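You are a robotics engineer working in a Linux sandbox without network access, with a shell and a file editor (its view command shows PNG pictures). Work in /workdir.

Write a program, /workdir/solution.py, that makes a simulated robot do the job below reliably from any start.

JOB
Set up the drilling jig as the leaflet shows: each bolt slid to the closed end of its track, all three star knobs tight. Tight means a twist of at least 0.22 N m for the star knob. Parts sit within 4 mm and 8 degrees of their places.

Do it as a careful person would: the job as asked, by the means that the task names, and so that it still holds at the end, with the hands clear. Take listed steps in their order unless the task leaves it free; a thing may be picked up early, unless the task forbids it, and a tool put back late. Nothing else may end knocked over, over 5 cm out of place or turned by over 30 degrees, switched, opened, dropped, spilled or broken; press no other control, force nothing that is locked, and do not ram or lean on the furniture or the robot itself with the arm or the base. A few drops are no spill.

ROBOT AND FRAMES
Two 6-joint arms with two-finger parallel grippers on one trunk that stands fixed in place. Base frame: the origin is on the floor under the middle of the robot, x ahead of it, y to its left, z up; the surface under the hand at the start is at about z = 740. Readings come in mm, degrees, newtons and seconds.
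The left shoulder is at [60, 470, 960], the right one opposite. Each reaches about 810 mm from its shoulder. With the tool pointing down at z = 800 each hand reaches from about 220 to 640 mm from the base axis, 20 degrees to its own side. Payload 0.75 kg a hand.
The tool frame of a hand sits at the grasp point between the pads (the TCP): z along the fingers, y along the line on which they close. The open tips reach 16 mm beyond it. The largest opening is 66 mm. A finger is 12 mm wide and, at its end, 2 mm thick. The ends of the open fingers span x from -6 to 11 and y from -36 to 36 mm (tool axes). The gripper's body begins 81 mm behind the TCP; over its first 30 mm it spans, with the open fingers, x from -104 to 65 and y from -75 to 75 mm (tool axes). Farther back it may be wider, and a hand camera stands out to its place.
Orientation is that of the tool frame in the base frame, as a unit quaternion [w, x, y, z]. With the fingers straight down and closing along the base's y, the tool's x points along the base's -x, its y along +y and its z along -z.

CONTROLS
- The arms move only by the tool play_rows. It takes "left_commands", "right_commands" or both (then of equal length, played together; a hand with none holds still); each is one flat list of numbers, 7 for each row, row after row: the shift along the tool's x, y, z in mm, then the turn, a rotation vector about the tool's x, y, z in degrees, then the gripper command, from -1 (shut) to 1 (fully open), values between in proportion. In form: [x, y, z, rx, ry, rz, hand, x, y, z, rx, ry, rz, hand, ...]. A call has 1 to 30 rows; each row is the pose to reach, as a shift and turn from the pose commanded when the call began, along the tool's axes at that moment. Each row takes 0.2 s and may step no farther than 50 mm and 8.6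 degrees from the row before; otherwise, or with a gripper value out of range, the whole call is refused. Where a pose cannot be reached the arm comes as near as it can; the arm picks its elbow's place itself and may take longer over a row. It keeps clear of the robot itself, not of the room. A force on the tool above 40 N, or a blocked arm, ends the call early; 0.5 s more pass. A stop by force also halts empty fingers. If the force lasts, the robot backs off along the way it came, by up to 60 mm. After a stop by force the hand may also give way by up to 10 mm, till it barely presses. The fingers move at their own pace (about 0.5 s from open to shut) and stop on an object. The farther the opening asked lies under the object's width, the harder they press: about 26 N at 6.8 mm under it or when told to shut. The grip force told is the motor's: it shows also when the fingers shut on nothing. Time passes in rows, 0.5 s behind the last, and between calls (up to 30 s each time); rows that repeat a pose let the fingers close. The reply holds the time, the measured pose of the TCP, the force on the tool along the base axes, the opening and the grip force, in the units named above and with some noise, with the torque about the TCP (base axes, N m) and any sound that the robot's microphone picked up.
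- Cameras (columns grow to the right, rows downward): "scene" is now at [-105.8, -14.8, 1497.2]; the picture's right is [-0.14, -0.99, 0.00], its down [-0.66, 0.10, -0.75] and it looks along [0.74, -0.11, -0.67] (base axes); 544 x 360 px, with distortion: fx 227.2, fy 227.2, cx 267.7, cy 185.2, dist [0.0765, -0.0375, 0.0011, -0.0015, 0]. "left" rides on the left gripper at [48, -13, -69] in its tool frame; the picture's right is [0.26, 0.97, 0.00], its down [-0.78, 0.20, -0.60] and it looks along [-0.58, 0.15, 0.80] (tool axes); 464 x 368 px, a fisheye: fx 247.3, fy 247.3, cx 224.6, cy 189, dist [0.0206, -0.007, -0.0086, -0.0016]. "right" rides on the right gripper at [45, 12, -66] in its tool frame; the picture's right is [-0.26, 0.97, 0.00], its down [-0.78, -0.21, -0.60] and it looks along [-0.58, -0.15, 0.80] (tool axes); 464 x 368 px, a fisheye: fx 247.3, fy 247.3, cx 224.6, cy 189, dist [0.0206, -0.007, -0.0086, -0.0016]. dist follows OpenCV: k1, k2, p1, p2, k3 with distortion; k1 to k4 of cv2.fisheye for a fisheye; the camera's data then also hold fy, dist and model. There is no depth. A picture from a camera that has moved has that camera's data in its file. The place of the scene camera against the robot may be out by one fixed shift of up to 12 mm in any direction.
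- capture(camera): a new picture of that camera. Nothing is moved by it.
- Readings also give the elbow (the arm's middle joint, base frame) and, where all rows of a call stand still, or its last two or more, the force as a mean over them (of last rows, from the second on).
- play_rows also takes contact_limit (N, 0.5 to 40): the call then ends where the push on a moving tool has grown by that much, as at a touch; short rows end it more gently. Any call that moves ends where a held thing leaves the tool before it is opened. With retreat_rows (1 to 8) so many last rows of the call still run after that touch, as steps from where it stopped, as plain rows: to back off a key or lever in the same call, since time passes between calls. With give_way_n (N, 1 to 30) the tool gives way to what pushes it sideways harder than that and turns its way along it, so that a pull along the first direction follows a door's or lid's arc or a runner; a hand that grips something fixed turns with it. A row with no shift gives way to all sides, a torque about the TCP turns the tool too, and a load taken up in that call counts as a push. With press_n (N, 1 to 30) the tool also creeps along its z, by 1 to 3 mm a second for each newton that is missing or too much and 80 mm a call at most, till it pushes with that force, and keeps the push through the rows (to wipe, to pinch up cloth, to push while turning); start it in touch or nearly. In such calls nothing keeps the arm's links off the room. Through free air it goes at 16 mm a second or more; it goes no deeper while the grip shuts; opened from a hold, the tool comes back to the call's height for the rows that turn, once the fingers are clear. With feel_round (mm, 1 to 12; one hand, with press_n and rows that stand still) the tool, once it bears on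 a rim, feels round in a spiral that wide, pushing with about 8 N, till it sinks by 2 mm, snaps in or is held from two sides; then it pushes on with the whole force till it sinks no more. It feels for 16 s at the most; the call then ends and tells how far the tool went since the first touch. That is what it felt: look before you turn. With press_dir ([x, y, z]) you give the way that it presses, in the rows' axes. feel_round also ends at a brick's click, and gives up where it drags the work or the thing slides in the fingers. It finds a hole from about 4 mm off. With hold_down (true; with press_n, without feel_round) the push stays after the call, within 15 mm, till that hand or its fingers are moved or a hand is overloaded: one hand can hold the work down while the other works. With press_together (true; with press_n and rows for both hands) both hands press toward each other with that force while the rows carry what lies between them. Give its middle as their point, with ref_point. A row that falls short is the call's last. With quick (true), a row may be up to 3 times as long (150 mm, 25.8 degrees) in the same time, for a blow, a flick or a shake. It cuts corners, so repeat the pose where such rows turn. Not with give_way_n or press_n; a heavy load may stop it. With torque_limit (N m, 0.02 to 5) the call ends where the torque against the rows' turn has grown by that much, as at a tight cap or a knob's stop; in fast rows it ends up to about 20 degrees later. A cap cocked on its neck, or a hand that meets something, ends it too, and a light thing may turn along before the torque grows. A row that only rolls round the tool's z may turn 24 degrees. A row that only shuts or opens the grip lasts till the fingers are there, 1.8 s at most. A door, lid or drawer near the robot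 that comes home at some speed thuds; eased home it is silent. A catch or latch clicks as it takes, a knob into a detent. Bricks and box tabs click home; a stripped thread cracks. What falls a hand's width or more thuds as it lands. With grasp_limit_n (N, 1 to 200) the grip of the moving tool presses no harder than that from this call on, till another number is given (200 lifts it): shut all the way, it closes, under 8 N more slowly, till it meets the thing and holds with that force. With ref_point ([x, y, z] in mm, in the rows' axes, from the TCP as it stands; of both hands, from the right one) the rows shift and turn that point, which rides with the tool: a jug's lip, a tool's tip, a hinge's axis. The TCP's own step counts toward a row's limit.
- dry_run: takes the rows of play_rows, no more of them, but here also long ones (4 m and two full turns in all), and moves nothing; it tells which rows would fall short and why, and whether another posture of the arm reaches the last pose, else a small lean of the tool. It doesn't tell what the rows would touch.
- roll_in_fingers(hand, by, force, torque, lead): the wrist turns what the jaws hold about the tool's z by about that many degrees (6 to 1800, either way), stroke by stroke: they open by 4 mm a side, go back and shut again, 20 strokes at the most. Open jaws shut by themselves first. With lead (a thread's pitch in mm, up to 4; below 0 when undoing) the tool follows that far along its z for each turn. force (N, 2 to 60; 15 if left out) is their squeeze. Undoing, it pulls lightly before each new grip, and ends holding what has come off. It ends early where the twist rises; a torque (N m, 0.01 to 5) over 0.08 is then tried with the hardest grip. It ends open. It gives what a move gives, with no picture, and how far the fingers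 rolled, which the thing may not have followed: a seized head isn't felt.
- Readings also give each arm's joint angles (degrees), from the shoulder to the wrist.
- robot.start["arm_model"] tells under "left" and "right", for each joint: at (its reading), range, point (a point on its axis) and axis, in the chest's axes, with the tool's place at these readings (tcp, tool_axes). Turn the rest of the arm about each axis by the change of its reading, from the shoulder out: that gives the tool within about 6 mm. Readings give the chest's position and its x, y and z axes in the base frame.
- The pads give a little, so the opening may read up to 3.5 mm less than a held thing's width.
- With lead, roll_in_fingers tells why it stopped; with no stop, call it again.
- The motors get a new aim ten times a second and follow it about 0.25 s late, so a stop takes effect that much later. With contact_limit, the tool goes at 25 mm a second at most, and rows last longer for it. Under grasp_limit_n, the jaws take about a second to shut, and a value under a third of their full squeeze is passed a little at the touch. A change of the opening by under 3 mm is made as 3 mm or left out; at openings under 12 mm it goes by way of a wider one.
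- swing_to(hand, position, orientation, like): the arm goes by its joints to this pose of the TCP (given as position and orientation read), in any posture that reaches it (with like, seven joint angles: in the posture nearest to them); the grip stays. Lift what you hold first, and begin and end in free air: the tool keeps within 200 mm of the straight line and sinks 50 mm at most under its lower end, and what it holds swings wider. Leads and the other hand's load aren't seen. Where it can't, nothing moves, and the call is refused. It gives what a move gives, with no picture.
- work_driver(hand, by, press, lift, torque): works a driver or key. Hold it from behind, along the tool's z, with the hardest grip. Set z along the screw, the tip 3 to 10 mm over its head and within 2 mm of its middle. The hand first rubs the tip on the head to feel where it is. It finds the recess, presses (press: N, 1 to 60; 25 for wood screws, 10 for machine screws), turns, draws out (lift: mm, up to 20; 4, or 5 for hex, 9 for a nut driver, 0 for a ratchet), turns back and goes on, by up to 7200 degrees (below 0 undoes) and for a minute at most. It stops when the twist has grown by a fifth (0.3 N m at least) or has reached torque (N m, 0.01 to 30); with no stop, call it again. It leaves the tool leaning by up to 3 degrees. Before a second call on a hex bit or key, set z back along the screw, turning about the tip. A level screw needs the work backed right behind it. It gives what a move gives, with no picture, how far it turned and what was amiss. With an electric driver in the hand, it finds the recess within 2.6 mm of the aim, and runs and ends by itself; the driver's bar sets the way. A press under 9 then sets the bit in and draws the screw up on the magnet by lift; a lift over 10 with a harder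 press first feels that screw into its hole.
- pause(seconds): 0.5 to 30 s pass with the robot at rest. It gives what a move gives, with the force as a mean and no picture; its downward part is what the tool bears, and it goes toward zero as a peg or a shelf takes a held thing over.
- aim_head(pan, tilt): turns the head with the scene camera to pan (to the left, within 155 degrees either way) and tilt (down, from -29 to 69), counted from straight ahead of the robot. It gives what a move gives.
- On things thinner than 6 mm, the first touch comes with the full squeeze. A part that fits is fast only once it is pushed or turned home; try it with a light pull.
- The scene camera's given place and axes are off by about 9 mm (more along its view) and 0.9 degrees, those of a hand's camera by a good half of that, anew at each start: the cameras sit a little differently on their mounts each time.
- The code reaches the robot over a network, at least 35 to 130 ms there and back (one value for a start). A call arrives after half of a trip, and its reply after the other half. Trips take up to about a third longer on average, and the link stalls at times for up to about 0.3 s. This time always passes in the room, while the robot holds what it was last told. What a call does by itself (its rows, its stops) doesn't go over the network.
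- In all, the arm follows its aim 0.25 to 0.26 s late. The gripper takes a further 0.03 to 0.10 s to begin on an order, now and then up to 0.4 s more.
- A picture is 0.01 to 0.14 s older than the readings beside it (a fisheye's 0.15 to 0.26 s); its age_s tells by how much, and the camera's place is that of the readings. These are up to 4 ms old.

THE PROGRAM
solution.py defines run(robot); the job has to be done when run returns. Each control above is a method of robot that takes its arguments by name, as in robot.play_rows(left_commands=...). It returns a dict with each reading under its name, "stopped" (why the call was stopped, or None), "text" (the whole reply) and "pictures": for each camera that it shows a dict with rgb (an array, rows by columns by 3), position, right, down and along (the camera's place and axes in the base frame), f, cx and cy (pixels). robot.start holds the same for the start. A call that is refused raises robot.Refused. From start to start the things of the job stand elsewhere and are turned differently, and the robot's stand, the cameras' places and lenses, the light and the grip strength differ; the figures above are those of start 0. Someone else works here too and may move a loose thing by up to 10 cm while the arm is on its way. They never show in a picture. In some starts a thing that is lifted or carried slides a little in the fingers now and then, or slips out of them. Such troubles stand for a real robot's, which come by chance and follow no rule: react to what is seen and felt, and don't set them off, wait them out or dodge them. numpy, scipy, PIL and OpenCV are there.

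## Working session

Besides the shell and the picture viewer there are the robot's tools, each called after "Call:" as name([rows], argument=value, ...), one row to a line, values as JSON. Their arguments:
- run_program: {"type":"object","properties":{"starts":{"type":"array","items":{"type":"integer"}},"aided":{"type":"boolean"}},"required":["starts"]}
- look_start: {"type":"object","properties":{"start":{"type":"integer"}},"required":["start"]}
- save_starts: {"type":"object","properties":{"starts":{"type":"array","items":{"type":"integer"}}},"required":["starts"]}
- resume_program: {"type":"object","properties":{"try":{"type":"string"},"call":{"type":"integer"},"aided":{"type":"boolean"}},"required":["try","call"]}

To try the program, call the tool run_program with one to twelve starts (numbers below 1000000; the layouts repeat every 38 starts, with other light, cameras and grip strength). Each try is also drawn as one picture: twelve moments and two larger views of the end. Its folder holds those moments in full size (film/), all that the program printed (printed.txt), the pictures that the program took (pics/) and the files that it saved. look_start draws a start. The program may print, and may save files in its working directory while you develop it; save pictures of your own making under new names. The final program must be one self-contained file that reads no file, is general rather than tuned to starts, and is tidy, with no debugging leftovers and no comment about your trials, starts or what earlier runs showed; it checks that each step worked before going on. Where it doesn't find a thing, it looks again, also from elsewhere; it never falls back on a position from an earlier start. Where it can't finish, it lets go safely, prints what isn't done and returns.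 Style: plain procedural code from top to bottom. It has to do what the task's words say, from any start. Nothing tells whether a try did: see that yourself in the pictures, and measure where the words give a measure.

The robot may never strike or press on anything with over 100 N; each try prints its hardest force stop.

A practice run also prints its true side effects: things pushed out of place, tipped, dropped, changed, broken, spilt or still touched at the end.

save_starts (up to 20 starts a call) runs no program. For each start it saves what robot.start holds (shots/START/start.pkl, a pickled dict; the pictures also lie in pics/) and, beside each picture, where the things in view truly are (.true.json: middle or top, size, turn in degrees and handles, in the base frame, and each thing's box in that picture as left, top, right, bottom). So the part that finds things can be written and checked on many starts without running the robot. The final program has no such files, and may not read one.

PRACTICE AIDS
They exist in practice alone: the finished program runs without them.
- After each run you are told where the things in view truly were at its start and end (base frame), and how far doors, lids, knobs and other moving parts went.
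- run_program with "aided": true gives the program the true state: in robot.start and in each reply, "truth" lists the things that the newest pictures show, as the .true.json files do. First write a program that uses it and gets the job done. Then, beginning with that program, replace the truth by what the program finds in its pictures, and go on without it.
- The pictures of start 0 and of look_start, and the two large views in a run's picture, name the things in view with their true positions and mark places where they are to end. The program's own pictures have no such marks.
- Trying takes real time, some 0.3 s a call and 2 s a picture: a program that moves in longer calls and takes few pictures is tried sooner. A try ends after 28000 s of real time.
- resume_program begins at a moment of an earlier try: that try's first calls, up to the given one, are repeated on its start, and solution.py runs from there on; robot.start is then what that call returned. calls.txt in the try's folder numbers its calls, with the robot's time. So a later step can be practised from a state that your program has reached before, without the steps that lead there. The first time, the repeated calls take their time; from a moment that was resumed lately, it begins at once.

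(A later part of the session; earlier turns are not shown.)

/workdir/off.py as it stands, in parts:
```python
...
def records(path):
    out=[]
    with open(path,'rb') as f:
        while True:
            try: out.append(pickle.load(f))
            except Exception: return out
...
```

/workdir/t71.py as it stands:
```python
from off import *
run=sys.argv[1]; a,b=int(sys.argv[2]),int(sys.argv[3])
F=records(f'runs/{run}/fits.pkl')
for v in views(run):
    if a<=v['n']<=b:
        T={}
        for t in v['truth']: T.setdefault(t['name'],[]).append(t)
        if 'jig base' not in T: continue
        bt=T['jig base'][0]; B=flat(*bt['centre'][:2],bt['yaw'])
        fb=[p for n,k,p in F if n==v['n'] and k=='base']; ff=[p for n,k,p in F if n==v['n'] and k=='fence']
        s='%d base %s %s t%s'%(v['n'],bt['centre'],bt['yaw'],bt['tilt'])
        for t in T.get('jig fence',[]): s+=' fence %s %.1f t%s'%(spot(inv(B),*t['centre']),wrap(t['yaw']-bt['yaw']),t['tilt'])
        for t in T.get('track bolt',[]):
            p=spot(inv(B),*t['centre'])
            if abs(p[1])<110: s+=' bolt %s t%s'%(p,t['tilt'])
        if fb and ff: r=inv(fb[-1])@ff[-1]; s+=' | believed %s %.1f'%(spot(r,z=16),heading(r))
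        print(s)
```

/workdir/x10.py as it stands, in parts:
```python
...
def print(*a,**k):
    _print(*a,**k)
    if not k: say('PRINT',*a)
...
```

```bash
cd /workdir && python t71.py 046_start1011 688 865 | cut -c1-200;  python t71.py 046_start1011 929 1080 | cut -c1-200; for d in runs/04[246]_*; do n=$(grep -m1 "STEP the fence" $d/notes.txt | sed 's/\[\([0-9]*\).*/\1/'); m=$(grep -m1 "STEP the first knob" $d/notes.txt | sed 's/\[\([0-9]*\).*/\1/'); echo $d pecks $(sed -n '/STEP the fence/,/STEP the first knob/p' $d/notes.txt | grep -c hover) $(python t71.py $(basename $d) $n $((n+40)) | grep believed | sed -n 2p | cut -c1-220); done
```

```text
688 base [458.0, -68.0, 752.0] -178.0 t0 fence [-87.  203.2  25. ] -2.0 t0 bolt [100.4  67.5  36. ] t0 bolt [-99.8  64.5  38. ] t0
690 base [458.0, -68.0, 752.0] -178.0 t0 fence [-87.  203.2  25. ] -2.0 t0 bolt [100.4  67.5  36. ] t0 bolt [-99.8  64.5  38. ] t0
702 base [457.0, -60.0, 752.0] 175.0 t1 fence [-112.8  198.9   25. ] 5.0 t0 bolt [101.5  67.1  36. ] t1 bolt [-99.   64.6  38. ] t1
705 base [457.0, -60.0, 752.0] 175.0 t1 fence [-112.8  198.9   25. ] 5.0 t0 bolt [101.5  67.1  36. ] t1 bolt [-99.   64.6  38. ] t1
719 base [447.0, -66.0, 752.0] 168.0 t1 fence [-144.7  175.8   25. ] 12.0 t0 bolt [100.   68.3  36. ] t1 bolt [-100.    61.6   38. ] t1
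722 base [447.0, -66.0, 752.0] 168.0 t1 fence [-144.7  175.8   25. ] 12.0 t0 bolt [100.   68.3  36. ] t1 bolt [-100.    61.6   38. ] t1
729 base [447.0, -66.0, 752.0] 168.0 t1 fence [ -1.7  46.7 102. ] 1.0 t1 bolt [100.   68.3  36. ] t1 bolt [-100.    61.6   38. ] t1 | believed [ -2.   46.4 102.8] -0.1
734 base [447.0, -66.0, 752.0] 168.0 t1 fence [ 1.  48.3 80. ] 1.0 t0 bolt [100.   68.3  36. ] t1 bolt [-100.    61.6   38. ] t1 | believed [ 0.1 47.8 80.8] -0.0
749 base [447.0, -66.0, 752.0] 168.0 t1 fence [ 0.2 47.1 69. ] 0.0 t3 bolt [100.   68.3  36. ] t0 bolt [-101.    61.3   38. ] t1 | believed [-1.3 46.5 69.3] -0.4
755 base [447.0, -66.0, 752.0] 168.0 t1 fence [ 2.5 50.6 78. ] 1.0 t1 bolt [100.   68.3  36. ] t1 bolt [-100.    61.6   38. ] t1 | believed [ 1.2 49.1 79. ] 0.2
772 base [447.0, -66.0, 752.0] 168.0 t1 fence [ 2.7 49.7 77. ] 1.0 t2 bolt [100.2  67.3  36. ] t1 bolt [-100.8   60.4   38. ] t1 | believed [ 1.9 49.2 77.8] 0.4
781 base [447.0, -66.0, 752.0] 168.0 t1 fence [-0.2 49.  79. ] 1.0 t1 bolt [100.2  67.3  36. ] t1 bolt [-100.8   60.4   38. ] t1 | believed [-1.4 48.5 80. ] 0.2
794 base [447.0, -66.0, 752.0] 168.0 t1 fence [-1.7 46.7 68. ] 0.0 t4 bolt [98.  67.9 36. ] t4 bolt [-100.8   60.4   38. ] t2 | believed [-3.  46.1 69.2] -0.1
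799 base [447.0, -66.0, 752.0] 168.0 t1 fence [ 0.6 50.2 78. ] 1.0 t3 bolt [100.   68.3  36. ] t1 bolt [-100.8   60.4   38. ] t1 | believed [-0.5 49.5 78.6] 0.0
817 base [447.0, -66.0, 752.0] 168.0 t1 fence [ 2.7 49.7 78. ] 1.0 t2 bolt [100.2  67.3  36. ] t1 bolt [-100.8   60.4   38. ] t1 | believed [ 1.9 49.3 79. ] 0.4
827 base [447.0, -66.0, 752.0] 168.0 t1 fence [ 1.2 47.3 67. ] 0.0 t4 bolt [100.2  67.3  36. ] t1 bolt [-100.8   60.4   38. ] t2 | believed [-0.3 46.8 67.9] -0.5
832 base [447.0, -66.0, 752.0] 168.0 t1 fence [ 0.6 50.2 77. ] 1.0 t1 bolt [100.2  67.3  36. ] t1 bolt [-100.8   60.4   38. ] t1 | believed [ 0.8 48.3 77.2] 0.7
847 base [447.0, -66.0, 752.0] 168.0 t1 fence [ 0.6 50.2 78. ] 0.0 t1 bolt [99.4 66.1 36. ] t1 bolt [-100.5   59.4   38. ] t1 | believed [-0.3 49.5 78.7] -0.2
857 base [447.0, -66.0, 752.0] 168.0 t1 fence [-1.5 45.7 68. ] -1.0 t4 bolt [98.4 65.9 36. ] t3 bolt [-101.5   59.2   38. ] t3 | believed [-3.1 45.4 68.8] -1.2
862 base [447.0, -66.0, 752.0] 168.0 t1 fence [ 3.5 50.8 74. ] 0.0 t1 bolt [99.4 66.1 36. ] t1 bolt [-100.5   59.4   38. ] t1
864 base [447.0, -66.0, 752.0] 168.0 t1 fence [-129.8  177.9   44. ] 12.0 t1 bolt [99.4 66.1 36. ] t1 bolt [-100.5   59.4   38. ] t1
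929 base [456.0, -81.0, 752.0] -176.0 t1 fence [-66.3 185.1  25. ] -3.0 t0 bolt [100.   68.2  36. ] t1 bolt [-100.6   66.2   38. ] t1
931 base [456.0, -81.0, 752.0] -176.0 t1 fence [-66.3 185.1  25. ] -3.0 t0 bolt [100.   68.2  36. ] t1 bolt [-100.6   66.2   38. ] t1
944 base [459.0, -72.0, 752.0] 177.0 t0 fence [-85.8 184.8  25. ] 4.0 t0 bolt [100.6  67.4  36. ] t0 bolt [-100.5   64.8   38. ] t0
946 base [459.0, -72.0, 752.0] 177.0 t0 fence [-85.8 184.8  25. ] 4.0 t0 bolt [100.6  67.4  36. ] t0 bolt [-100.5   64.8   38. ] t0
960 base [455.0, -82.0, 752.0] 180.0 t0 fence [-80. 179.  25.] 1.0 t0 bolt [100.  68.  36.] t0 bolt [-100.   64.   38.] t0
962 base [455.0, -82.0, 752.0] 180.0 t0 fence [-80. 179.  25.] 1.0 t0 bolt [100.  68.  36.] t0 bolt [-100.   64.   38.] t0
971 base [455.0, -82.0, 752.0] 180.0 t0 fence [ 3. 49. 98.] 0.0 t1 bolt [100.  68.  36.] t0 bolt [-100.   64.   38.] t0 | believed [ 1.8 48.6 98.7] 0.1
976 base [455.0, -82.0, 752.0] 180.0 t0 fence [ 1. 49. 79.] 0.0 t0 bolt [100.  68.  36.] t0 bolt [-100.   64.   38.] t0 | believed [-0.  48.9 79.5] -0.3
986 base [455.0, -82.0, 752.0] 180.0 t0 fence [ 2. 48. 67.] 0.0 t4 bolt [100.  68.  36.] t1 bolt [-101.   63.   38.] t0 | believed [ 0.5 46.8 68.1] 0.3
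992 base [455.0, -82.0, 752.0] 180.0 t0 fence [ 2. 49. 76.] 0.0 t1 bolt [100.  67.  36.] t0 bolt [-100.   64.   38.] t0 | believed [ 0.7 47.7 77.3] 0.2
1002 base [455.0, -82.0, 752.0] 180.0 t0 fence [-1. 48. 67.] -1.0 t4 bolt [99. 67. 36.] t1 bolt [-100.   62.   38.] t4 | believed [-2.5 47.6 67.8] -0.9
1007 base [455.0, -82.0, 752.0] 180.0 t0 fence [ 2. 47. 79.] 0.0 t1 bolt [100.  67.  36.] t0 bolt [-100.   63.   38.] t0 | believed [ 1.  46.7 79.6] 0.3
1020 base [455.0, -82.0, 752.0] 180.0 t0 fence [-2. 46. 68.] 0.0 t4 bolt [99. 66. 37.] t3 bolt [-100.   61.   38.] t3 | believed [-2.6 45.6 69.1] 0.0
1025 base [455.0, -82.0, 752.0] 180.0 t0 fence [ 0. 49. 79.] 0.0 t1 bolt [100.  66.  36.] t0 bolt [-100.   61.   38.] t0 | believed [-0.9 48.  79.4] 0.3
1042 base [455.0, -82.0, 752.0] 180.0 t0 fence [ 2. 50. 80.] 0.0 t1 bolt [100.  65.  36.] t0 bolt [-100.   61.   38.] t0 | believed [ 0.8 49.4 81.2] 0.3
1061 base [455.0, -82.0, 752.0] 180.0 t0 fence [ 3. 50. 79.] 0.0 t1 bolt [100.  65.  36.] t0 bolt [-100.   62.   38.] t0 | believed [ 1.5 49.  80. ] 0.0
1076 base [455.0, -82.0, 752.0] 180.0 t0 fence [ 2. 49. 78.] 1.0 t0 bolt [100.  64.  36.] t0 bolt [-100.   62.   38.] t0 | believed [ 0.8 47.7 78.5] 0.7
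runs/042_start102 pecks 1 279 base [414.0, -69.0, 753.0] -74.0 t0 fence [-0.2 50. 81. ] 0.0 t0 bolt [-99.8 69.2 38. ] t0 bolt [100.6 67.9 38. ] t0 | believed [-1.1 47.8 81. ] 0.4
runs/042_start82 pecks 2 279 base [401.0, 53.0, 753.0] 80.0 t0 fence [-0.6 49.6 81. ] 0.0 t1 bolt [99.6 68.3 38. ] t0 bolt [236.5 -74.1 29. ] t0 bolt [-99.3 67.8 38. ] t0 | believed [-1.2 47.1 80.4] -0.2
runs/042_start84 pecks 2 267 base [423.0, 73.0, 753.0] -117.0 t0 fence [ 2.8 47.4 79. ] 0.0 t0 bolt [-193.4 -34.6 29. ] t0 bolt [-99.4 69.5 38. ] t0 bolt [100.1 67.8 38. ] t0 | believed [ 1.4 46.6 78.7] 0.3
runs/042_start85 pecks 1 464 base [398.0, -18.0, 753.0] -91.0 t0 fence [ 1.1 49. 78. ] 0.0 t0 bolt [-99.2 68.3 38. ] t0 bolt [99.8 67.8 38. ] t0 | believed [ 0.7 47.6 77.8] 0.1
runs/042_start86 pecks 11 277 base [399.0, 37.0, 753.0] -113.0 t0 fence [-0.1 48.8 80. ] 0.0 t0 bolt [100.4 65.4 38. ] t0 bolt [-262.6 14.6 29. ] t0 bolt [-100.2 67.2 38. ] t0 | believed [-0.4 48.4 80.3] -0.2
runs/042_start87 pecks 0
runs/042_start91 pecks 1 276 base [386.0, 130.0, 753.0] -131.0 t0 fence [-1.4 50.4 81. ] 0.0 t1 bolt [-100.3 66.6 38. ] t0 bolt [100.5 68.8 38. ] t0 | believed [-2.2 48.7 81.5] -0.4
runs/042_start92 pecks 5 287 base [402.0, 10.0, 753.0] -84.0 t0 fence [ 0.1 49.3 75. ] 0.0 t1 bolt [98.8 69.1 38. ] t0 bolt [-119. 63.8 30. ] t90 | believed [ 1.1 46.8 76. ] 0.2
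runs/042_start94 pecks 1 277 base [397.0, 19.0, 753.0] 84.0 t0 fence [ 2. 47.5 79. ] 1.0 t1 bolt [99.4 68.8 38. ] t0 bolt [263.9 -90.9 29. ] t0 bolt [-100.6 67.9 38. ] t0 | believed [ 1.1 47. 79.3] 0.3
runs/042_start95 pecks 3 541 base [373.0, 23.0, 753.0] 95.0 t0 fence [ 0.4 50.2 77. ] 0.0 t0 bolt [347.8 -29.4 5. ] t94 bolt [101.3 67.4 38. ] t0 bolt [-99.5 67.9 38. ] t0 | believed [-0.9 48.8 77. ] -0.2
runs/042_start96 pecks 1 376 base [376.0, 64.0, 753.0] 82.0 t0 fence [ 0.1 49.5 77. ] -1.0 t1 bolt [301.1 27.2 20. ] t0 bolt [-99.4 67.8 38. ] t0 bolt [101.7 66.8 38. ] t0 | believed [-1. 49.1 76.9] -0.2
runs/042_start98 pecks 1 441 base [412.0, 86.0, 753.0] -125.0 t0 fence [ 1.1 50.8 76. ] 0.0 t1 bolt [-99.8 69.3 38. ] t0 bolt [-203.7 -104.8 29. ] t0 bolt [99.4 67.2 38. ] t0 | believed [ 1.2 49.1 76.8] 0.4
runs/044_start115 pecks 1 266 base [409.0, 85.0, 753.0] -109.0 t0 fence [ 1.4 48.1 78. ] 0.0 t1 bolt [-240.8 -80.8 29. ] t0 bolt [100.2 68.3 38. ] t0 bolt [-100.3 67. 38. ] t0 | believed [ 1.1 47.2 78.2] 0.1
runs/044_start116 pecks 3 339 base [461.0, -14.0, 753.0] 105.0 t0 fence [ 1.1 50.4 79. ] 0.0 t1 bolt [-98.8 67.9 38. ] t0 bolt [99.9 67.5 38. ] t0 | believed [ 0.7 47.1 79.3] -0.2
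runs/044_start120 pecks 1 283 base [400.0, 53.0, 753.0] 80.0 t0 fence [ 1.3 50. 82. ] 0.0 t0 bolt [-99.5 68.8 38. ] t0 bolt [99.8 67.4 38. ] t0 | believed [ 0.9 48.9 81.8] -0.1
runs/044_start123 pecks 1 264 base [390.0, -22.0, 753.0] -96.0 t0 fence [ 2.8 49.6 81. ] 0.0 t0 bolt [-98.8 69.1 38. ] t0 bolt [100.5 67.9 38. ] t0 | believed [ 1.4 48.3 81.5] -0.3
runs/044_start124 pecks 3 276 base [387.0, 51.0, 753.0] -124.0 t0 fence [ 1.4 48. 81. ] 0.0 t0 bolt [-214.6 -62.7 29. ] t0 bolt [-99.4 66.9 38. ] t0 bolt [100.9 66.8 38. ] t0 | believed [ 0.4 47.3 81. ] -0.0
runs/044_start125 pecks 1 290 base [434.0, -54.0, 753.0] 110.0 t0 fence [ 1.3 47.4 78. ] 0.0 t0 bolt [-100.4 66.3 38. ] t0 bolt [99.3 68.1 38. ] t0 | believed [ 0.2 46.5 78.6] -0.2
runs/044_start130 pecks 1 262 base [395.0, 12.0, 753.0] -82.0 t0 fence [ 1.6 47.2 77. ] 1.0 t2 bolt [-100.6 67.7 38. ] t0 bolt [98.4 68. 38. ] t0 | believed [ 1.4 46.3 76.9] 0.5
runs/044_start133 pecks 2 299 base [396.0, 69.0, 753.0] 82.0 t0 fence [ 0.1 49.5 77. ] 0.0 t1 bolt [296.7 65.9 5. ] t94 bolt [-100.3 66.7 38. ] t0 bolt [98.4 68.4 38. ] t0 | believed [-0.9 47.9 77.3] -0.4
runs/044_start135 pecks 1 303 base [399.0, 43.0, 753.0] 80.0 t0 fence [-1.6 49.5 77. ] 1.0 t0 bolt [-100.3 67.6 38. ] t0 bolt [234.4 -45. 29. ] t0 bolt [99.5 69.3 38. ] t0 | believed [-1.8 48. 76.9] 0.3
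runs/044_start138 pecks 2 261 base [411.0, 53.0, 753.0] -108.0 t0 fence [ 1.3 47.7 80. ] 0.0 t1 bolt [-98.8 67.8 38. ] t0 bolt [101.1 67.5 38. ] t0 | believed [-0.6 48.2 79.9] -0.1
runs/044_start139 pecks 1
runs/044_start141 pecks 1 251 base [410.0, 82.0, 753.0] -110.0 t0 fence [-0.7 48.7 79. ] 1.0 t0 bolt [-101.2 67.5 38. ] t0 bolt [98.4 68.8 38. ] t0 bolt [-288. 86.7 29. ] t0 | believed [-0.1 47.7 78.6] 0.1
runs/046_start1002 pecks 1 279 base [402.0, 9.0, 753.0] 92.0 t0 fence [-0.3 50. 78. ] 0.0 t1 bolt [216.9 21.4 5. ] t94 bolt [-99.7 68.5 38. ] t0 bolt [100.5 68.5 38. ] t0 | believed [-1.5 48. 78.3] 0.1
runs/046_start1007 pecks 1 379 base [400.0, 11.0, 753.0] 86.0 t0 fence [-1.4 48. 77. ] 0.0 t0 bolt [358.2 53.1 5. ] t94 bolt [98.4 69. 38. ] t0 bolt [-101. 68.1 38. ] t0 | believed [-0.7 46.7 77.8] -0.3
runs/046_start1008 pecks 3 352 base [391.0, 63.0, 753.0] 82.0 t0 fence [ 2. 50.8 77. ] 1.0 t1 bolt [300.1 42.2 20. ] t0 bolt [100.7 66.7 38. ] t0 bolt [-100.3 66.7 38. ] t0 | believed [ 0.1 49.8 78.1] 0.0
runs/046_start1011 pecks 36 385 base [452.0, -67.0, 752.0] 176.0 t1 fence [ 1.5 50.2 77. ] 0.0 t0 bolt [100.6 67.2 36. ] t1 bolt [-99.7 64.2 38. ] t1 | believed [-0.4 48.6 78.1] 0.1
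runs/046_start2000 pecks 7 300 base [417.0, 51.0, 753.0] -108.0 t0 fence [-2.5 46.5 80. ] 0.0 t1 bolt [-100. 68.4 38. ] t0 bolt [98.9 67.9 38. ] t0 | believed [-1.2 46.4 80.5] -0.1
runs/046_start2001 pecks 3 306 base [397.0, -60.0, 753.0] 99.0 t0 fence [ 0.9 50.5 77. ] 0.0 t0 bolt [100.7 67.1 38. ] t0 bolt [-98.5 68.3 38. ] t0 | believed [-0.7 49.6 77.9] 0.1
runs/046_start2002 pecks 1 322 base [384.0, -59.0, 753.0] -71.0 t0 fence [ 1.4 47.1 76. ] 0.0 t2 bolt [-99.3 68. 38. ] t0 bolt [100.6 67.9 38. ] t0 | believed [ 0.3 45.9 75.5] -0.3
runs/046_start2003 pecks 1 267 base [413.0, 79.0, 753.0] -112.0 t0 fence [ 0. 50.7 79. ] 0.0 t0 bolt [-236.3 -66.4 29. ] t0 bolt [-100.5 67.2 38. ] t0 bolt [99.3 69.2 38. ] t0 | believed [ 0.9 49.2 79.2] 0.1
runs/046_start2004 pecks 2 306 base [401.0, 204.0, 753.0] -3.0 t0 fence [-0.5 48. 76. ] 0.0 t1 bolt [99.6 68.3 38. ] t0 bolt [-99.7 67.9 38. ] t0 | believed [-2.3 47.5 76.5] 0.3
runs/046_start2005 pecks 1 265 base [412.0, 56.0, 753.0] -110.0 t0 fence [ 1.5 48.4 73. ] 0.0 t1 bolt [-179.2 -109.9 5. ] t94 bolt [99.7 68.2 38. ] t0 | believed [ 1.6 47.1 73.6] 0.2
runs/046_start2006 pecks 3 286 base [456.0, 4.0, 753.0] 99.0 t0 fence [-3.2 50.1 80. ] 0.0 t0 bolt [-99.8 66.4 38. ] t0 bolt [98.9 68.4 38. ] t0 | believed [-3.3 47.7 80. ] -0.2
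runs/046_start2007 pecks 1 270 base [414.0, 26.0, 753.0] -91.0 t0 fence [ 0.1 49. 80. ] 0.0 t0 bolt [-253.2 -47.4 8. ] t101 bolt [-100.2 68.3 38. ] t0 bolt [99.8 67.8 38. ] t0 | believed [-0.3 48.8 81.3] -0.0Traceback (most recent call last):
  File "/workdir/t71.py", line 2, in <module>
    run=sys.argv[1]; a,b=int(sys.argv[2]),int(sys.argv[3])
                                              ~~~~~~~~^^^
IndexError: list index out of range
```

```bash
cd /workdir && grep -B12 -A6 "PRINT Trouble: the left arm" runs/046_start1008/notes.txt | cut -c1-190; echo; grep -B10 -A6 "PRINT Trouble: the left arm" runs/046_start1002/notes.txt | cut -c1-190; echo; grep -B8 -A12 "PRINT Trouble: no insert" runs/046_start1007/notes.txt | cut -c1-190;  echo; grep -B8 -A8 "PRINT Trouble: the knob" runs/046_start1007/notes.txt | cut -c1-190; echo; grep -B8 -A8 "PRINT Trouble: the insert" runs/046_start1008/notes.txt | cut -c1-190; cat > t72.py <<'EOF'
from off import *
run=sys.argv[1]; a,b=int(sys.argv[2]),int(sys.argv[3])
for n,name,k,r in records(f'runs/{run}/log.pkl'):
    if a<=n<=b and name=='play_rows':
        s='left' if 'left_commands' in k else 'right'; rows=np.reshape(k[s+'_commands'],(-1,7))
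        print(n,s,len(rows),rows[-1],'->',r[s+'_position'],'F',r[s+'_ft_force'],'w',r[s+'_width'],(r['stopped'] or '')[:60], 'q',np.round(r[s+'_joint angles']) if s+'_joint angles' in r else '')
EOF
python t72.py 046_start1011 630 637
```

```text
[257 468s] push 0 0.21 12.16
[259 470s]  base [ 0.7  1.4 -0.8  0.5 -1.2 -0.1] 0.84 [8.3 8.5]
[259 470s]  in track [   0.1 -148.    -0.    -0.1    0.2   -0. ] 0.43
[268 484s]  base [ 0.8 -0.5 -0.4  0.1 -0.9 -0. ] 0.84 [8.5 7.6]
[274 490s]  base [ 0.1  0.3 -1.1  0.4 -1.   0.2] 0.87 [8.6 7.9]
[274 490s]  in track [-0.   1.5  0.   0.5  0.  -0. ] 0.38
[274 490s]    true insert [ 20 -43  20] -180 1; bolt [100  67  38] 179 1; bolt [-99  69  36] 179 1;
[274 490s] place cost 14.31 staying 17.2
[274 490s] drag [399.7 165.5 740. ] -4.22 -> [384.   45.5 740. ] 35.78
[276 496s]  base [-2.3  4.1 -0.6  0.4 -0.9 -0.2] 0.82 [7.9 8.3]
[284 514s]  lag [-29.7  -1.9  -2.8   1.6   1.2  -4.2]
[285 516s]   <play_rows> stopped in row 4 (left hand): the force on the tool passed its limit at 40 N (the readings are from after the stop) 
[285 516s] PRINT Trouble: the left arm was stopped (stopped in row 4 (left hand): the force on the tool passed its limit at 40 N (the readings are from after the stop); the commanded pose is
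[289 523s]  base [ -25.5 -140.    -2.6    0.1   -1.1   34.7] 0.87 [8.2 9. ]
[289 523s] place cost 16.15 staying 28.49
[289 523s] drag [361.6  32.1 740. ] 30.34 -> [399.  112.1 740. ] 70.34
[292 536s]  base [-1.6  3.8  0.2  0.1 -0.8 -0. ] 0.75 [7.3 7.8]
[301 554s]  lag [ 3.8 -9.5 -7.1 -0.9  1.1 -1.2]
[306 561s]  base [ 0.6 -4.6  0.3  0.2 -0.1 -1.7] 0.82 [8.  8.2]

[502 857s]   twist 61.94 0.43 35.5
[505 859s]  base [-5.   5.4  0.4  0.1  0.  -0.9] 0.75 [7.2 7.4]
[505 859s]    fence [1.4 0.6 0.1 0.1 0.1 0.2] 0.73
[505 859s]  knob [-1.1 -0.9 -1.1  0.4  0.2 23.6] 0.77 [ 0.2 -0.8]
[505 859s]  tight 0.78
[506 861s]    true insert [ 20 -43  20] 0 0; fence [ 1 47 42] 1 0; bolt [-101   66   39] 174 0; bolt [99 68 39] 174 0; knob [-101   66   62] -36 0; knob [99 68 62] 28 0;
[506 861s] checkpoint 506 cpu 63
[506 861s] STEP the third bolt
[506 861s] take bolt left cost 14.11 grip 83 lean 41.19 to (array([449., 240., 749.]), 0)
[509 874s]   SHORT [ 32.2  -5.5 -17.8   1.7   1.6  -5.4]
[509 874s] PRINT Trouble: the left arm fell short
[515 888s]  base [-1.8 -2.8  0.3  0.1 -0.1 -1.5] 0.69 [7.2 6.4]
[515 888s]    fence [ 1.2  0.5 -0.   0.1 -0.1  0.3] 0.64
[515 888s] checkpoint 515 cpu 64
[515 888s] STEP the third bolt
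[515 888s] take bolt left cost 13.03 grip 84 lean 41.19 to (array([479., 260., 749.]), 0)
[518 899s]  loose bolt True [373.8 220.8 746.4] moved [ 4.8  1.8  2.2  4.8 -8.   1.3] m 0.23 tilt 101.02

[88 233s]  base [-3.1  0.4 -2.2 -0.3  0.2 -0.5] 0.81 [8.1 7.3]
[101 254s] parts fe 0.61 kn 0.77 kn 0.70 kn 0.70 bo 0.51 bo 0.50 bo 0.34 st 0.75
[114 277s] parts fe 0.61 kn 0.77 kn 0.70 kn 0.70 bo 0.51 bo 0.50 bo 0.34 st 0.75
[128 306s] parts fe 0.61 kn 0.77 kn 0.70 kn 0.70 bo 0.51 bo 0.50 bo 0.34 st 0.75
[128 306s]  dragged to [403.2   8.9 740. ] 86.13
[128 306s] place cost 4.83 staying 4.45
[128 306s] checkpoint 128 cpu 55
[128 306s] STEP the insert
[128 306s] PRINT Trouble: no insert can be brought to its place
[130 316s]  base [ 0.  -0.4 -1.8 -0.3  0.2  0. ] 0.8 [7.8 7.6]
[143 337s] parts fe 0.61 kn 0.77 kn 0.70 kn 0.70 bo 0.51 bo 0.50 bo 0.34 st 0.75
[156 362s] parts fe 0.61 kn 0.77 kn 0.70 kn 0.70 bo 0.51 bo 0.50 bo 0.34 st 0.75 in 0.50
[156 362s] place cost 4.83 staying 4.47
[156 362s] checkpoint 156 cpu 69
[156 362s] STEP the insert
[156 362s] take insert right cost 4.3 grip 2 lean 11.93 to (array([342., -20., 766.]), 0)
[158 373s]  loose insert True [ 628.8 -308.1  753.8] moved [-0.7  0.9 -1.8  0.3  2.1 -0.1] m 0.66 tilt 0.14
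[163 379s]  took True w 48.9
[165 384s]  load insert w 48.9 moved [ 1.7  0.2 -0.2 -0.1  0.5 -0.1] m 0.8
[168 390s] take insert left cost 0.18 grip 4 lean 10.0 to None
[172 404s]  loose insert True [351.1 -19.9 772. ] moved [ 3.9 -1.1  0.9  0.   0.2 -0.3] m 0.94 tilt 0.19

[741 1246s] STEP the third knob
[743 1248s]  base [ 0.5  0.1  0.3  0.4  0.3 -0. ] 0.77 [8.3 7.5]
[743 1248s]    fence [ 0.3  0.5 -0.1  0.1  0.  -0. ] 0.75
[743 1248s]    stop [-0.6 -1.2 -0.1  0.1 -0.  -0.6] 0.56
[743 1248s]  laid [-0.9 -1.6 -0.7  0.3 -0.  -0.9] 0.62 -0.85
[743 1248s] take knob left cost 5.34 grip 3 lean 24.35 to (array([452., -60., 766.]), 0)
[745 1254s]  loose knob False [618.9 379.5 761.4] moved [ 0.  0. -0. -0. -0. -0.] m 0.77 tilt 0.69
[747 1258s]  loose knob False [618.9 379.5 761.4] moved [ 0.  0. -0. -0. -0. -0.] m 0.77 tilt 0.69
[747 1258s] PRINT Trouble: the knob is not where it was
[750 1264s]  base [ 0.4  0.9  0.1  0.7  0.2 -0. ] 0.78 [8.1 7.6]
[750 1264s]    fence [ 0.6  0.5  0.   0.1  0.  -0.1] 0.77
[750 1264s]    stop [-0.7 -0.9  0.1  0.1  0.  -0.3] 0.51
[758 1276s] parts fe 0.74 kn 0.77 kn 0.83 bo 0.56 bo 0.70 bo 0.50 st 0.89 in 0.94 kn 0.52
[758 1276s] checkpoint 758 cpu 109
[758 1276s] STEP the third knob
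[761 1285s]  base [-2.7 -0.7 -1.7 -0.2  0.1  0.1] 0.77 [7.4 7.3]
[761 1285s]    fence [ 0.7  0.5 -0.1  0.1 -0.1  0.1] 0.73

[69 169s]  base [-4.   0.2 -1.   0.2 -0.8 -0.3] 0.87 [8.5 8.6]
[69 169s]  dragged to [410.1 146.4 740. ] 4.69
[69 169s] place cost 12.67 staying 12.68
[69 169s] checkpoint 69 cpu 33
[69 169s] STEP the insert
[69 169s] take insert right cost 4.04 grip 3 lean 2.22 to (array([342., -20., 740.]), 0)
[72 181s]  loose insert False [ 450.7 -363.9  745.7] moved [ 0.  0.  0.  0.  0. -0.] m 0.46 tilt 2.22
[74 186s]  loose insert False [ 450.7 -363.9  745.7] moved [ 0.  0.  0.  0.  0. -0.] m 0.46 tilt 2.22
[74 186s] PRINT Trouble: the insert is not where it was
[78 194s]  base [ 0.2  0.8 -1.1  0.3 -0.8  0.1] 0.87 [8.6 8.3]
[87 208s] parts fe 0.66 kn 0.81 kn 0.75 kn 0.67 bo 0.57 bo 0.54 bo 0.49 st 0.75 in 0.39
[87 208s] place cost 12.6 staying 12.62
[87 208s] checkpoint 87 cpu 40
[87 208s] STEP the insert
[87 208s] take insert right cost 4.1 grip 3 lean 0.67 to (array([342., -20., 740.]), 0)
[89 218s]  loose insert True [ 363.1 -389.7  745.1] moved [ 0.4 -0.2 -0.3 -0.6  0.6 -0.9] m 0.5 tilt 0.18
[93 224s]  took True w 48.8
631 right 24 [ -43.  -128.7   48.5   12.    10.  -126.8    0.1] -> [519.0, -77.4, 825.6] F [1.7, 2.3, 2.9] w 35.7  q [  44.   53.    0.   52.  -11.   65. -144.]
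633 right 5 [ -7.5 -17.4  22.4   0.5   0.6  -0.8   0.1] -> [523.0, -73.0, 814.9] F [-12.0, -12.7, 15.0] w 34.3  q [  44.   55.    0.   50.  -11.   64. -143.]
634 right 1 [-13.5  -7.4  15.9   0.   -1.1  -0.5   0.1] -> [524.1, -71.4, 814.0] F [-9.2, -14.3, 26.5] w 33.3  q [  44.   54.    0.   51.  -12.   62. -142.]
635 right 1 [-10.1  -7.2  11.8  -0.1  -1.1  -0.7   0.1] -> [523.1, -72.7, 815.1] F [-1.6, -1.6, 5.7] w 34.7 stopped in row 1 (right hand): the force on the tool passed  q [  44.   54.    0.   51.  -12.   63. -142.]
636 right 1 [0.  0.  0.  0.  0.  0.  0.4] -> [524.7, -70.5, 816.0] F [-0.9, -0.7, 1.9] w 46.6  q [  44.   54.    0.   51.  -12.   62. -142.]
637 right 7 [ 20.2   2.4 -49.4   1.2   1.5   0.9   0.4] -> [525.2, -71.0, 852.1] F [-0.1, 0.4, -4.4] w 46.6  q [  44.   52.    0.   48.  -11.   67. -143.]
```

```bash
cd /workdir && wc -l src/*.py && cat src/z_run.py
```

```text
   147 src/a_geometry.py
   188 src/b_models.py
    96 src/b_parts.py
   210 src/c_vision.py
   244 src/d_motion.py
   107 src/e_calibration.py
   225 src/f_survey.py
   190 src/g_plan.py
   258 src/h_handling.py
    77 src/i_base.py
   566 src/j_fitting.py
    51 src/k_steps.py
   108 src/z_run.py
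  2467 total
# ---------------------------------------------------------------- the job

def get_bearings(cell):
    """Learn how the cameras and arms are off, and where the large things lie."""
    for side in SIDES:
        park(cell[side])
        set_fingers(cell[side], FULL_WIDTH)
        for _ in range(4):
            if find_mount(cell[side]):
                break
            roll(cell[side], cell[side]['q'][5] + 30)
        cell[side]['errors'] = np.zeros(9)
    cell['robot'].aim_head(pan=0, tilt=52)
    before = in_scene(look_over(cell), BASE, (490, 40, TABLE), range(0, 360, 6))['pose']
    cell.update({'base': before, 'rough base': np.r_[before[:2, 3], heading(before)], 'sightings': []})
    for side in SIDES:
        calibrate(cell, cell[side], 4)
        park(cell[side])
    scene = look_over(cell)
    after = in_scene(scene, BASE, spot(before), heading(before) + span(6, 3))['pose']
    say('scene twice', gap(before, after))
    if norm(gap(before, after)[[0, 1, 5]]) > 8:
        raise Trouble('the base has been moved')
    find_large_things(cell, dict(scene, eye=shift(*spot(cell['base']) - spot(after)) @ scene['eye']))


def free_hands(cell):
    """Put back what a hand still holds, and draw the hands up."""
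    for arm in (cell[side] for side in SIDES):
        if arm['load'] and not holding(arm):
            arm['load']['pose'] = tool(arm) @ inv(arm['grip'])
            lose(cell, arm['load'])
            arm['load'] = None
        if arm['load']:
            set_down(cell, arm, safe_place(cell, arm))
        elif tool(arm)[2, 3] < TABLE + 130:
            let_go(arm, min(arm['width'] + 12, FULL_WIDTH))


def regain_bearings(cell):
    """Find the base again after a trouble."""
    try:
        see_jig(cell, look_at(cell, spot(cell['base'], z=BASE_TOP), 230)[1])
    except Trouble:
        make_room(cell, None)
        move_base(cell, in_scene(look_over(cell), BASE, spot(cell['base']), heading(cell['base']) + span(60, 6))['pose'])
        see_jig(cell, look_at(cell, spot(cell['base'], z=BASE_TOP), 200)[1])


def doubt_bolts(cell, steps):
    """Have the bolts checked once more that a trouble may have shifted, unless something lies over them."""
    if any(missing(cell, kind) for kind in ('fence', 'stop')):
        return
    covers = widen(height_map(cell, [part for part in others(cell) if part['state'] == 'loose'], False), 8)
    for step in [step for step in steps if step['part']][::-1]:
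        if step['kind'] != 'bolt' or height_at(covers, centre(step['part'])) > centre(step['part'])[2]:
            break
        step['done'] = False


def do_step(cell, step):
    for part in others(cell):
        if step['part'] is None and step['kind'] == part['kind'] == 'bolt' and tilt(part['pose']) < 15:
            x, y, z = spot(inv(cell['base'] @ step['seat']), *centre(part))
            if abs(x) < 4 and -step['length'] < y < 5 and 12 < z < 26:
                step['part'], part['state'] = part, 'fitted'
    if step['part'] is None:
        if step.get('clamps'):
            check_seat(cell, step['clamps'])
        step['place'](cell, fetch(cell, step), step)
    step['finish'](cell, step)
    step['done'] = True


def work(cell, steps):
    """Do the steps that remain, beginning with a look at how things stand."""
    if 'edge' in cell:
        free_hands(cell)
        regain_bearings(cell)
    else:
        get_bearings(cell)
    take_stock(cell)
    doubt_bolts(cell, steps)
    for k, step in enumerate(steps):
        if not step['done']:
            arrange_base(cell, steps[k:])
            do_step(cell, step)


def run(robot):
    cell = {'robot': robot, 'parts': [], 'fixtures': {}, 'last seen': [], 'false leads': [], 'vain searches': 0, 'vain drags': 0}
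    cell.update({side: new_arm(robot, side) for side in SIDES})
    steps, setbacks = steps_of_leaflet(), (Trouble, robot.Refused, ValueError)
    for _ in range(20):
        try:
            work(cell, steps)
            break
        except setbacks as trouble:
            print('Trouble:', trouble)
    for _ in range(3):
        try:
            free_hands(cell)
            make_room(cell, None)
            break
        except setbacks as trouble:
            print('Trouble:', trouble)
    undone = [step['name'] for step in steps if not step['done']]
    print('Not done: ' + ', '.join(undone) if undone else 'The jig is set up.')
```

```bash
cd /workdir && cat src/k_steps.py
```

```text
# ---------------------------------------------------------------- the leaflet's steps

def new_step(name, kind, on, routines, seat, way, toward, camera, **more):
    """A step has a name, a kind of part, what bears that part, a routine that places it and one that finishes and checks it.

    In the base's frame it has the part's seat, the poses through which the hand takes the part, the direction
    toward the closed end of the track concerned, and the side of the hand from which its camera sees the jig best.
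    """
    return dict(more, name=name, kind=kind, on=on, place=routines[0], finish=routines[1], seat=seat, way=np.array(way),
                toward=np.r_[toward, 0.0], camera=np.array(camera), part=None, done=False)


def laying_step(kind, on, seat, toward, camera, rim, leads, lean, play, spread):
    """The part meets a rim or the bolts' tips with its leading points, at some height over its seat.

    It is let down with a lean to one side, can then slide by some play, and lies true within some spread.
    """
    return new_step('the ' + kind, kind, on, (lay_in, check_seat), seat, [shift(z=rim + 15) @ seat, seat], toward, camera,
                    rim=rim, leads=leads, lean=np.r_[lean, 0.0], play=play, spread=spread)


def bolt_step(name, on, seat, length, stand, camera):
    way = [flat(*stand, heading(seat), BASE_TOP), seat @ shift(y=-length - 10), seat @ shift(y=-length)]
    return new_step(name, 'bolt', on, (enter_track, push_home), seat, way, seat[:2, 1], camera, length=length)


def knob_step(name, on, track, seat, toward, clamps):
    """The knob stands on one thing, its bolt is in the track of another, and it may be the first to clamp a laid part."""
    return new_step(name, 'knob', on, (start_knob, tighten), seat, [shift(z=29) @ seat, seat], toward, (0.6 * np.sign(seat[0, 3]), 0),
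                    rim=14, leads=np.zeros((1, 3)), lean=np.r_[toward, 0.0], track=track, clamps=clamps)


def steps_of_leaflet():
    """The steps in their order. The first knob is the one whose twist swings the fence against the other track's end."""
    insert = laying_step('insert', 'base', shift(*POCKET, BASE_TOP - POCKET_DEPTH), (0, 0), (0, -0.3),
                         10, box(-25, 25, -25, 25, 0, 0), (0, 0), 1, [3] * 6)
    fence = laying_step('fence', 'base', SEATS['fence'], (0, 1), (0, 0),
                        32, lattice([-TRACK_X, TRACK_X], [FENCE_HOLE], [0]), (0, 1), 30, [0.8, 4, 0.4, 0.2, 0.2, 2])
    stop = laying_step('stop', 'fence', SEATS['stop'], (-1, 0), (-0.4, 0),
                       32, np.zeros((1, 3)), (-1, -1), 80, [4, 1.5, 1.5, 1.5, 1.5, 4])
    return [insert,
            bolt_step('the first bolt', 'base', shift(-TRACK_X, BOLT_Y, BASE_TOP - TRACK_DEPTH), BOLT_Y + 111, (-128, -72), (-1, 0)),
            bolt_step('the second bolt', 'base', shift(TRACK_X, BOLT_Y, BASE_TOP - TRACK_DEPTH), BOLT_Y + 111, (128, -72), (1, 0)),
            fence,
            knob_step('the first knob', 'fence', 'base', shift(TRACK_X, BOLT_Y, BASE_TOP + FLANGE_TOP), (0, 1), fence),
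            knob_step('the second knob', 'fence', 'base', shift(-TRACK_X, BOLT_Y, BASE_TOP + FLANGE_TOP), (0, 1), None),
            bolt_step('the third bolt', 'fence', SEATS['stop'] @ shift(z=-TRACK_DEPTH) @ turn('z', 90), 161 - THIRD_BOLT_X, (129, -35), (0, 1)),
            stop,
            knob_step('the third knob', 'stop', 'fence', SEATS['stop'] @ shift(z=STOP_PLATE), (-1, 0), stop)]
```

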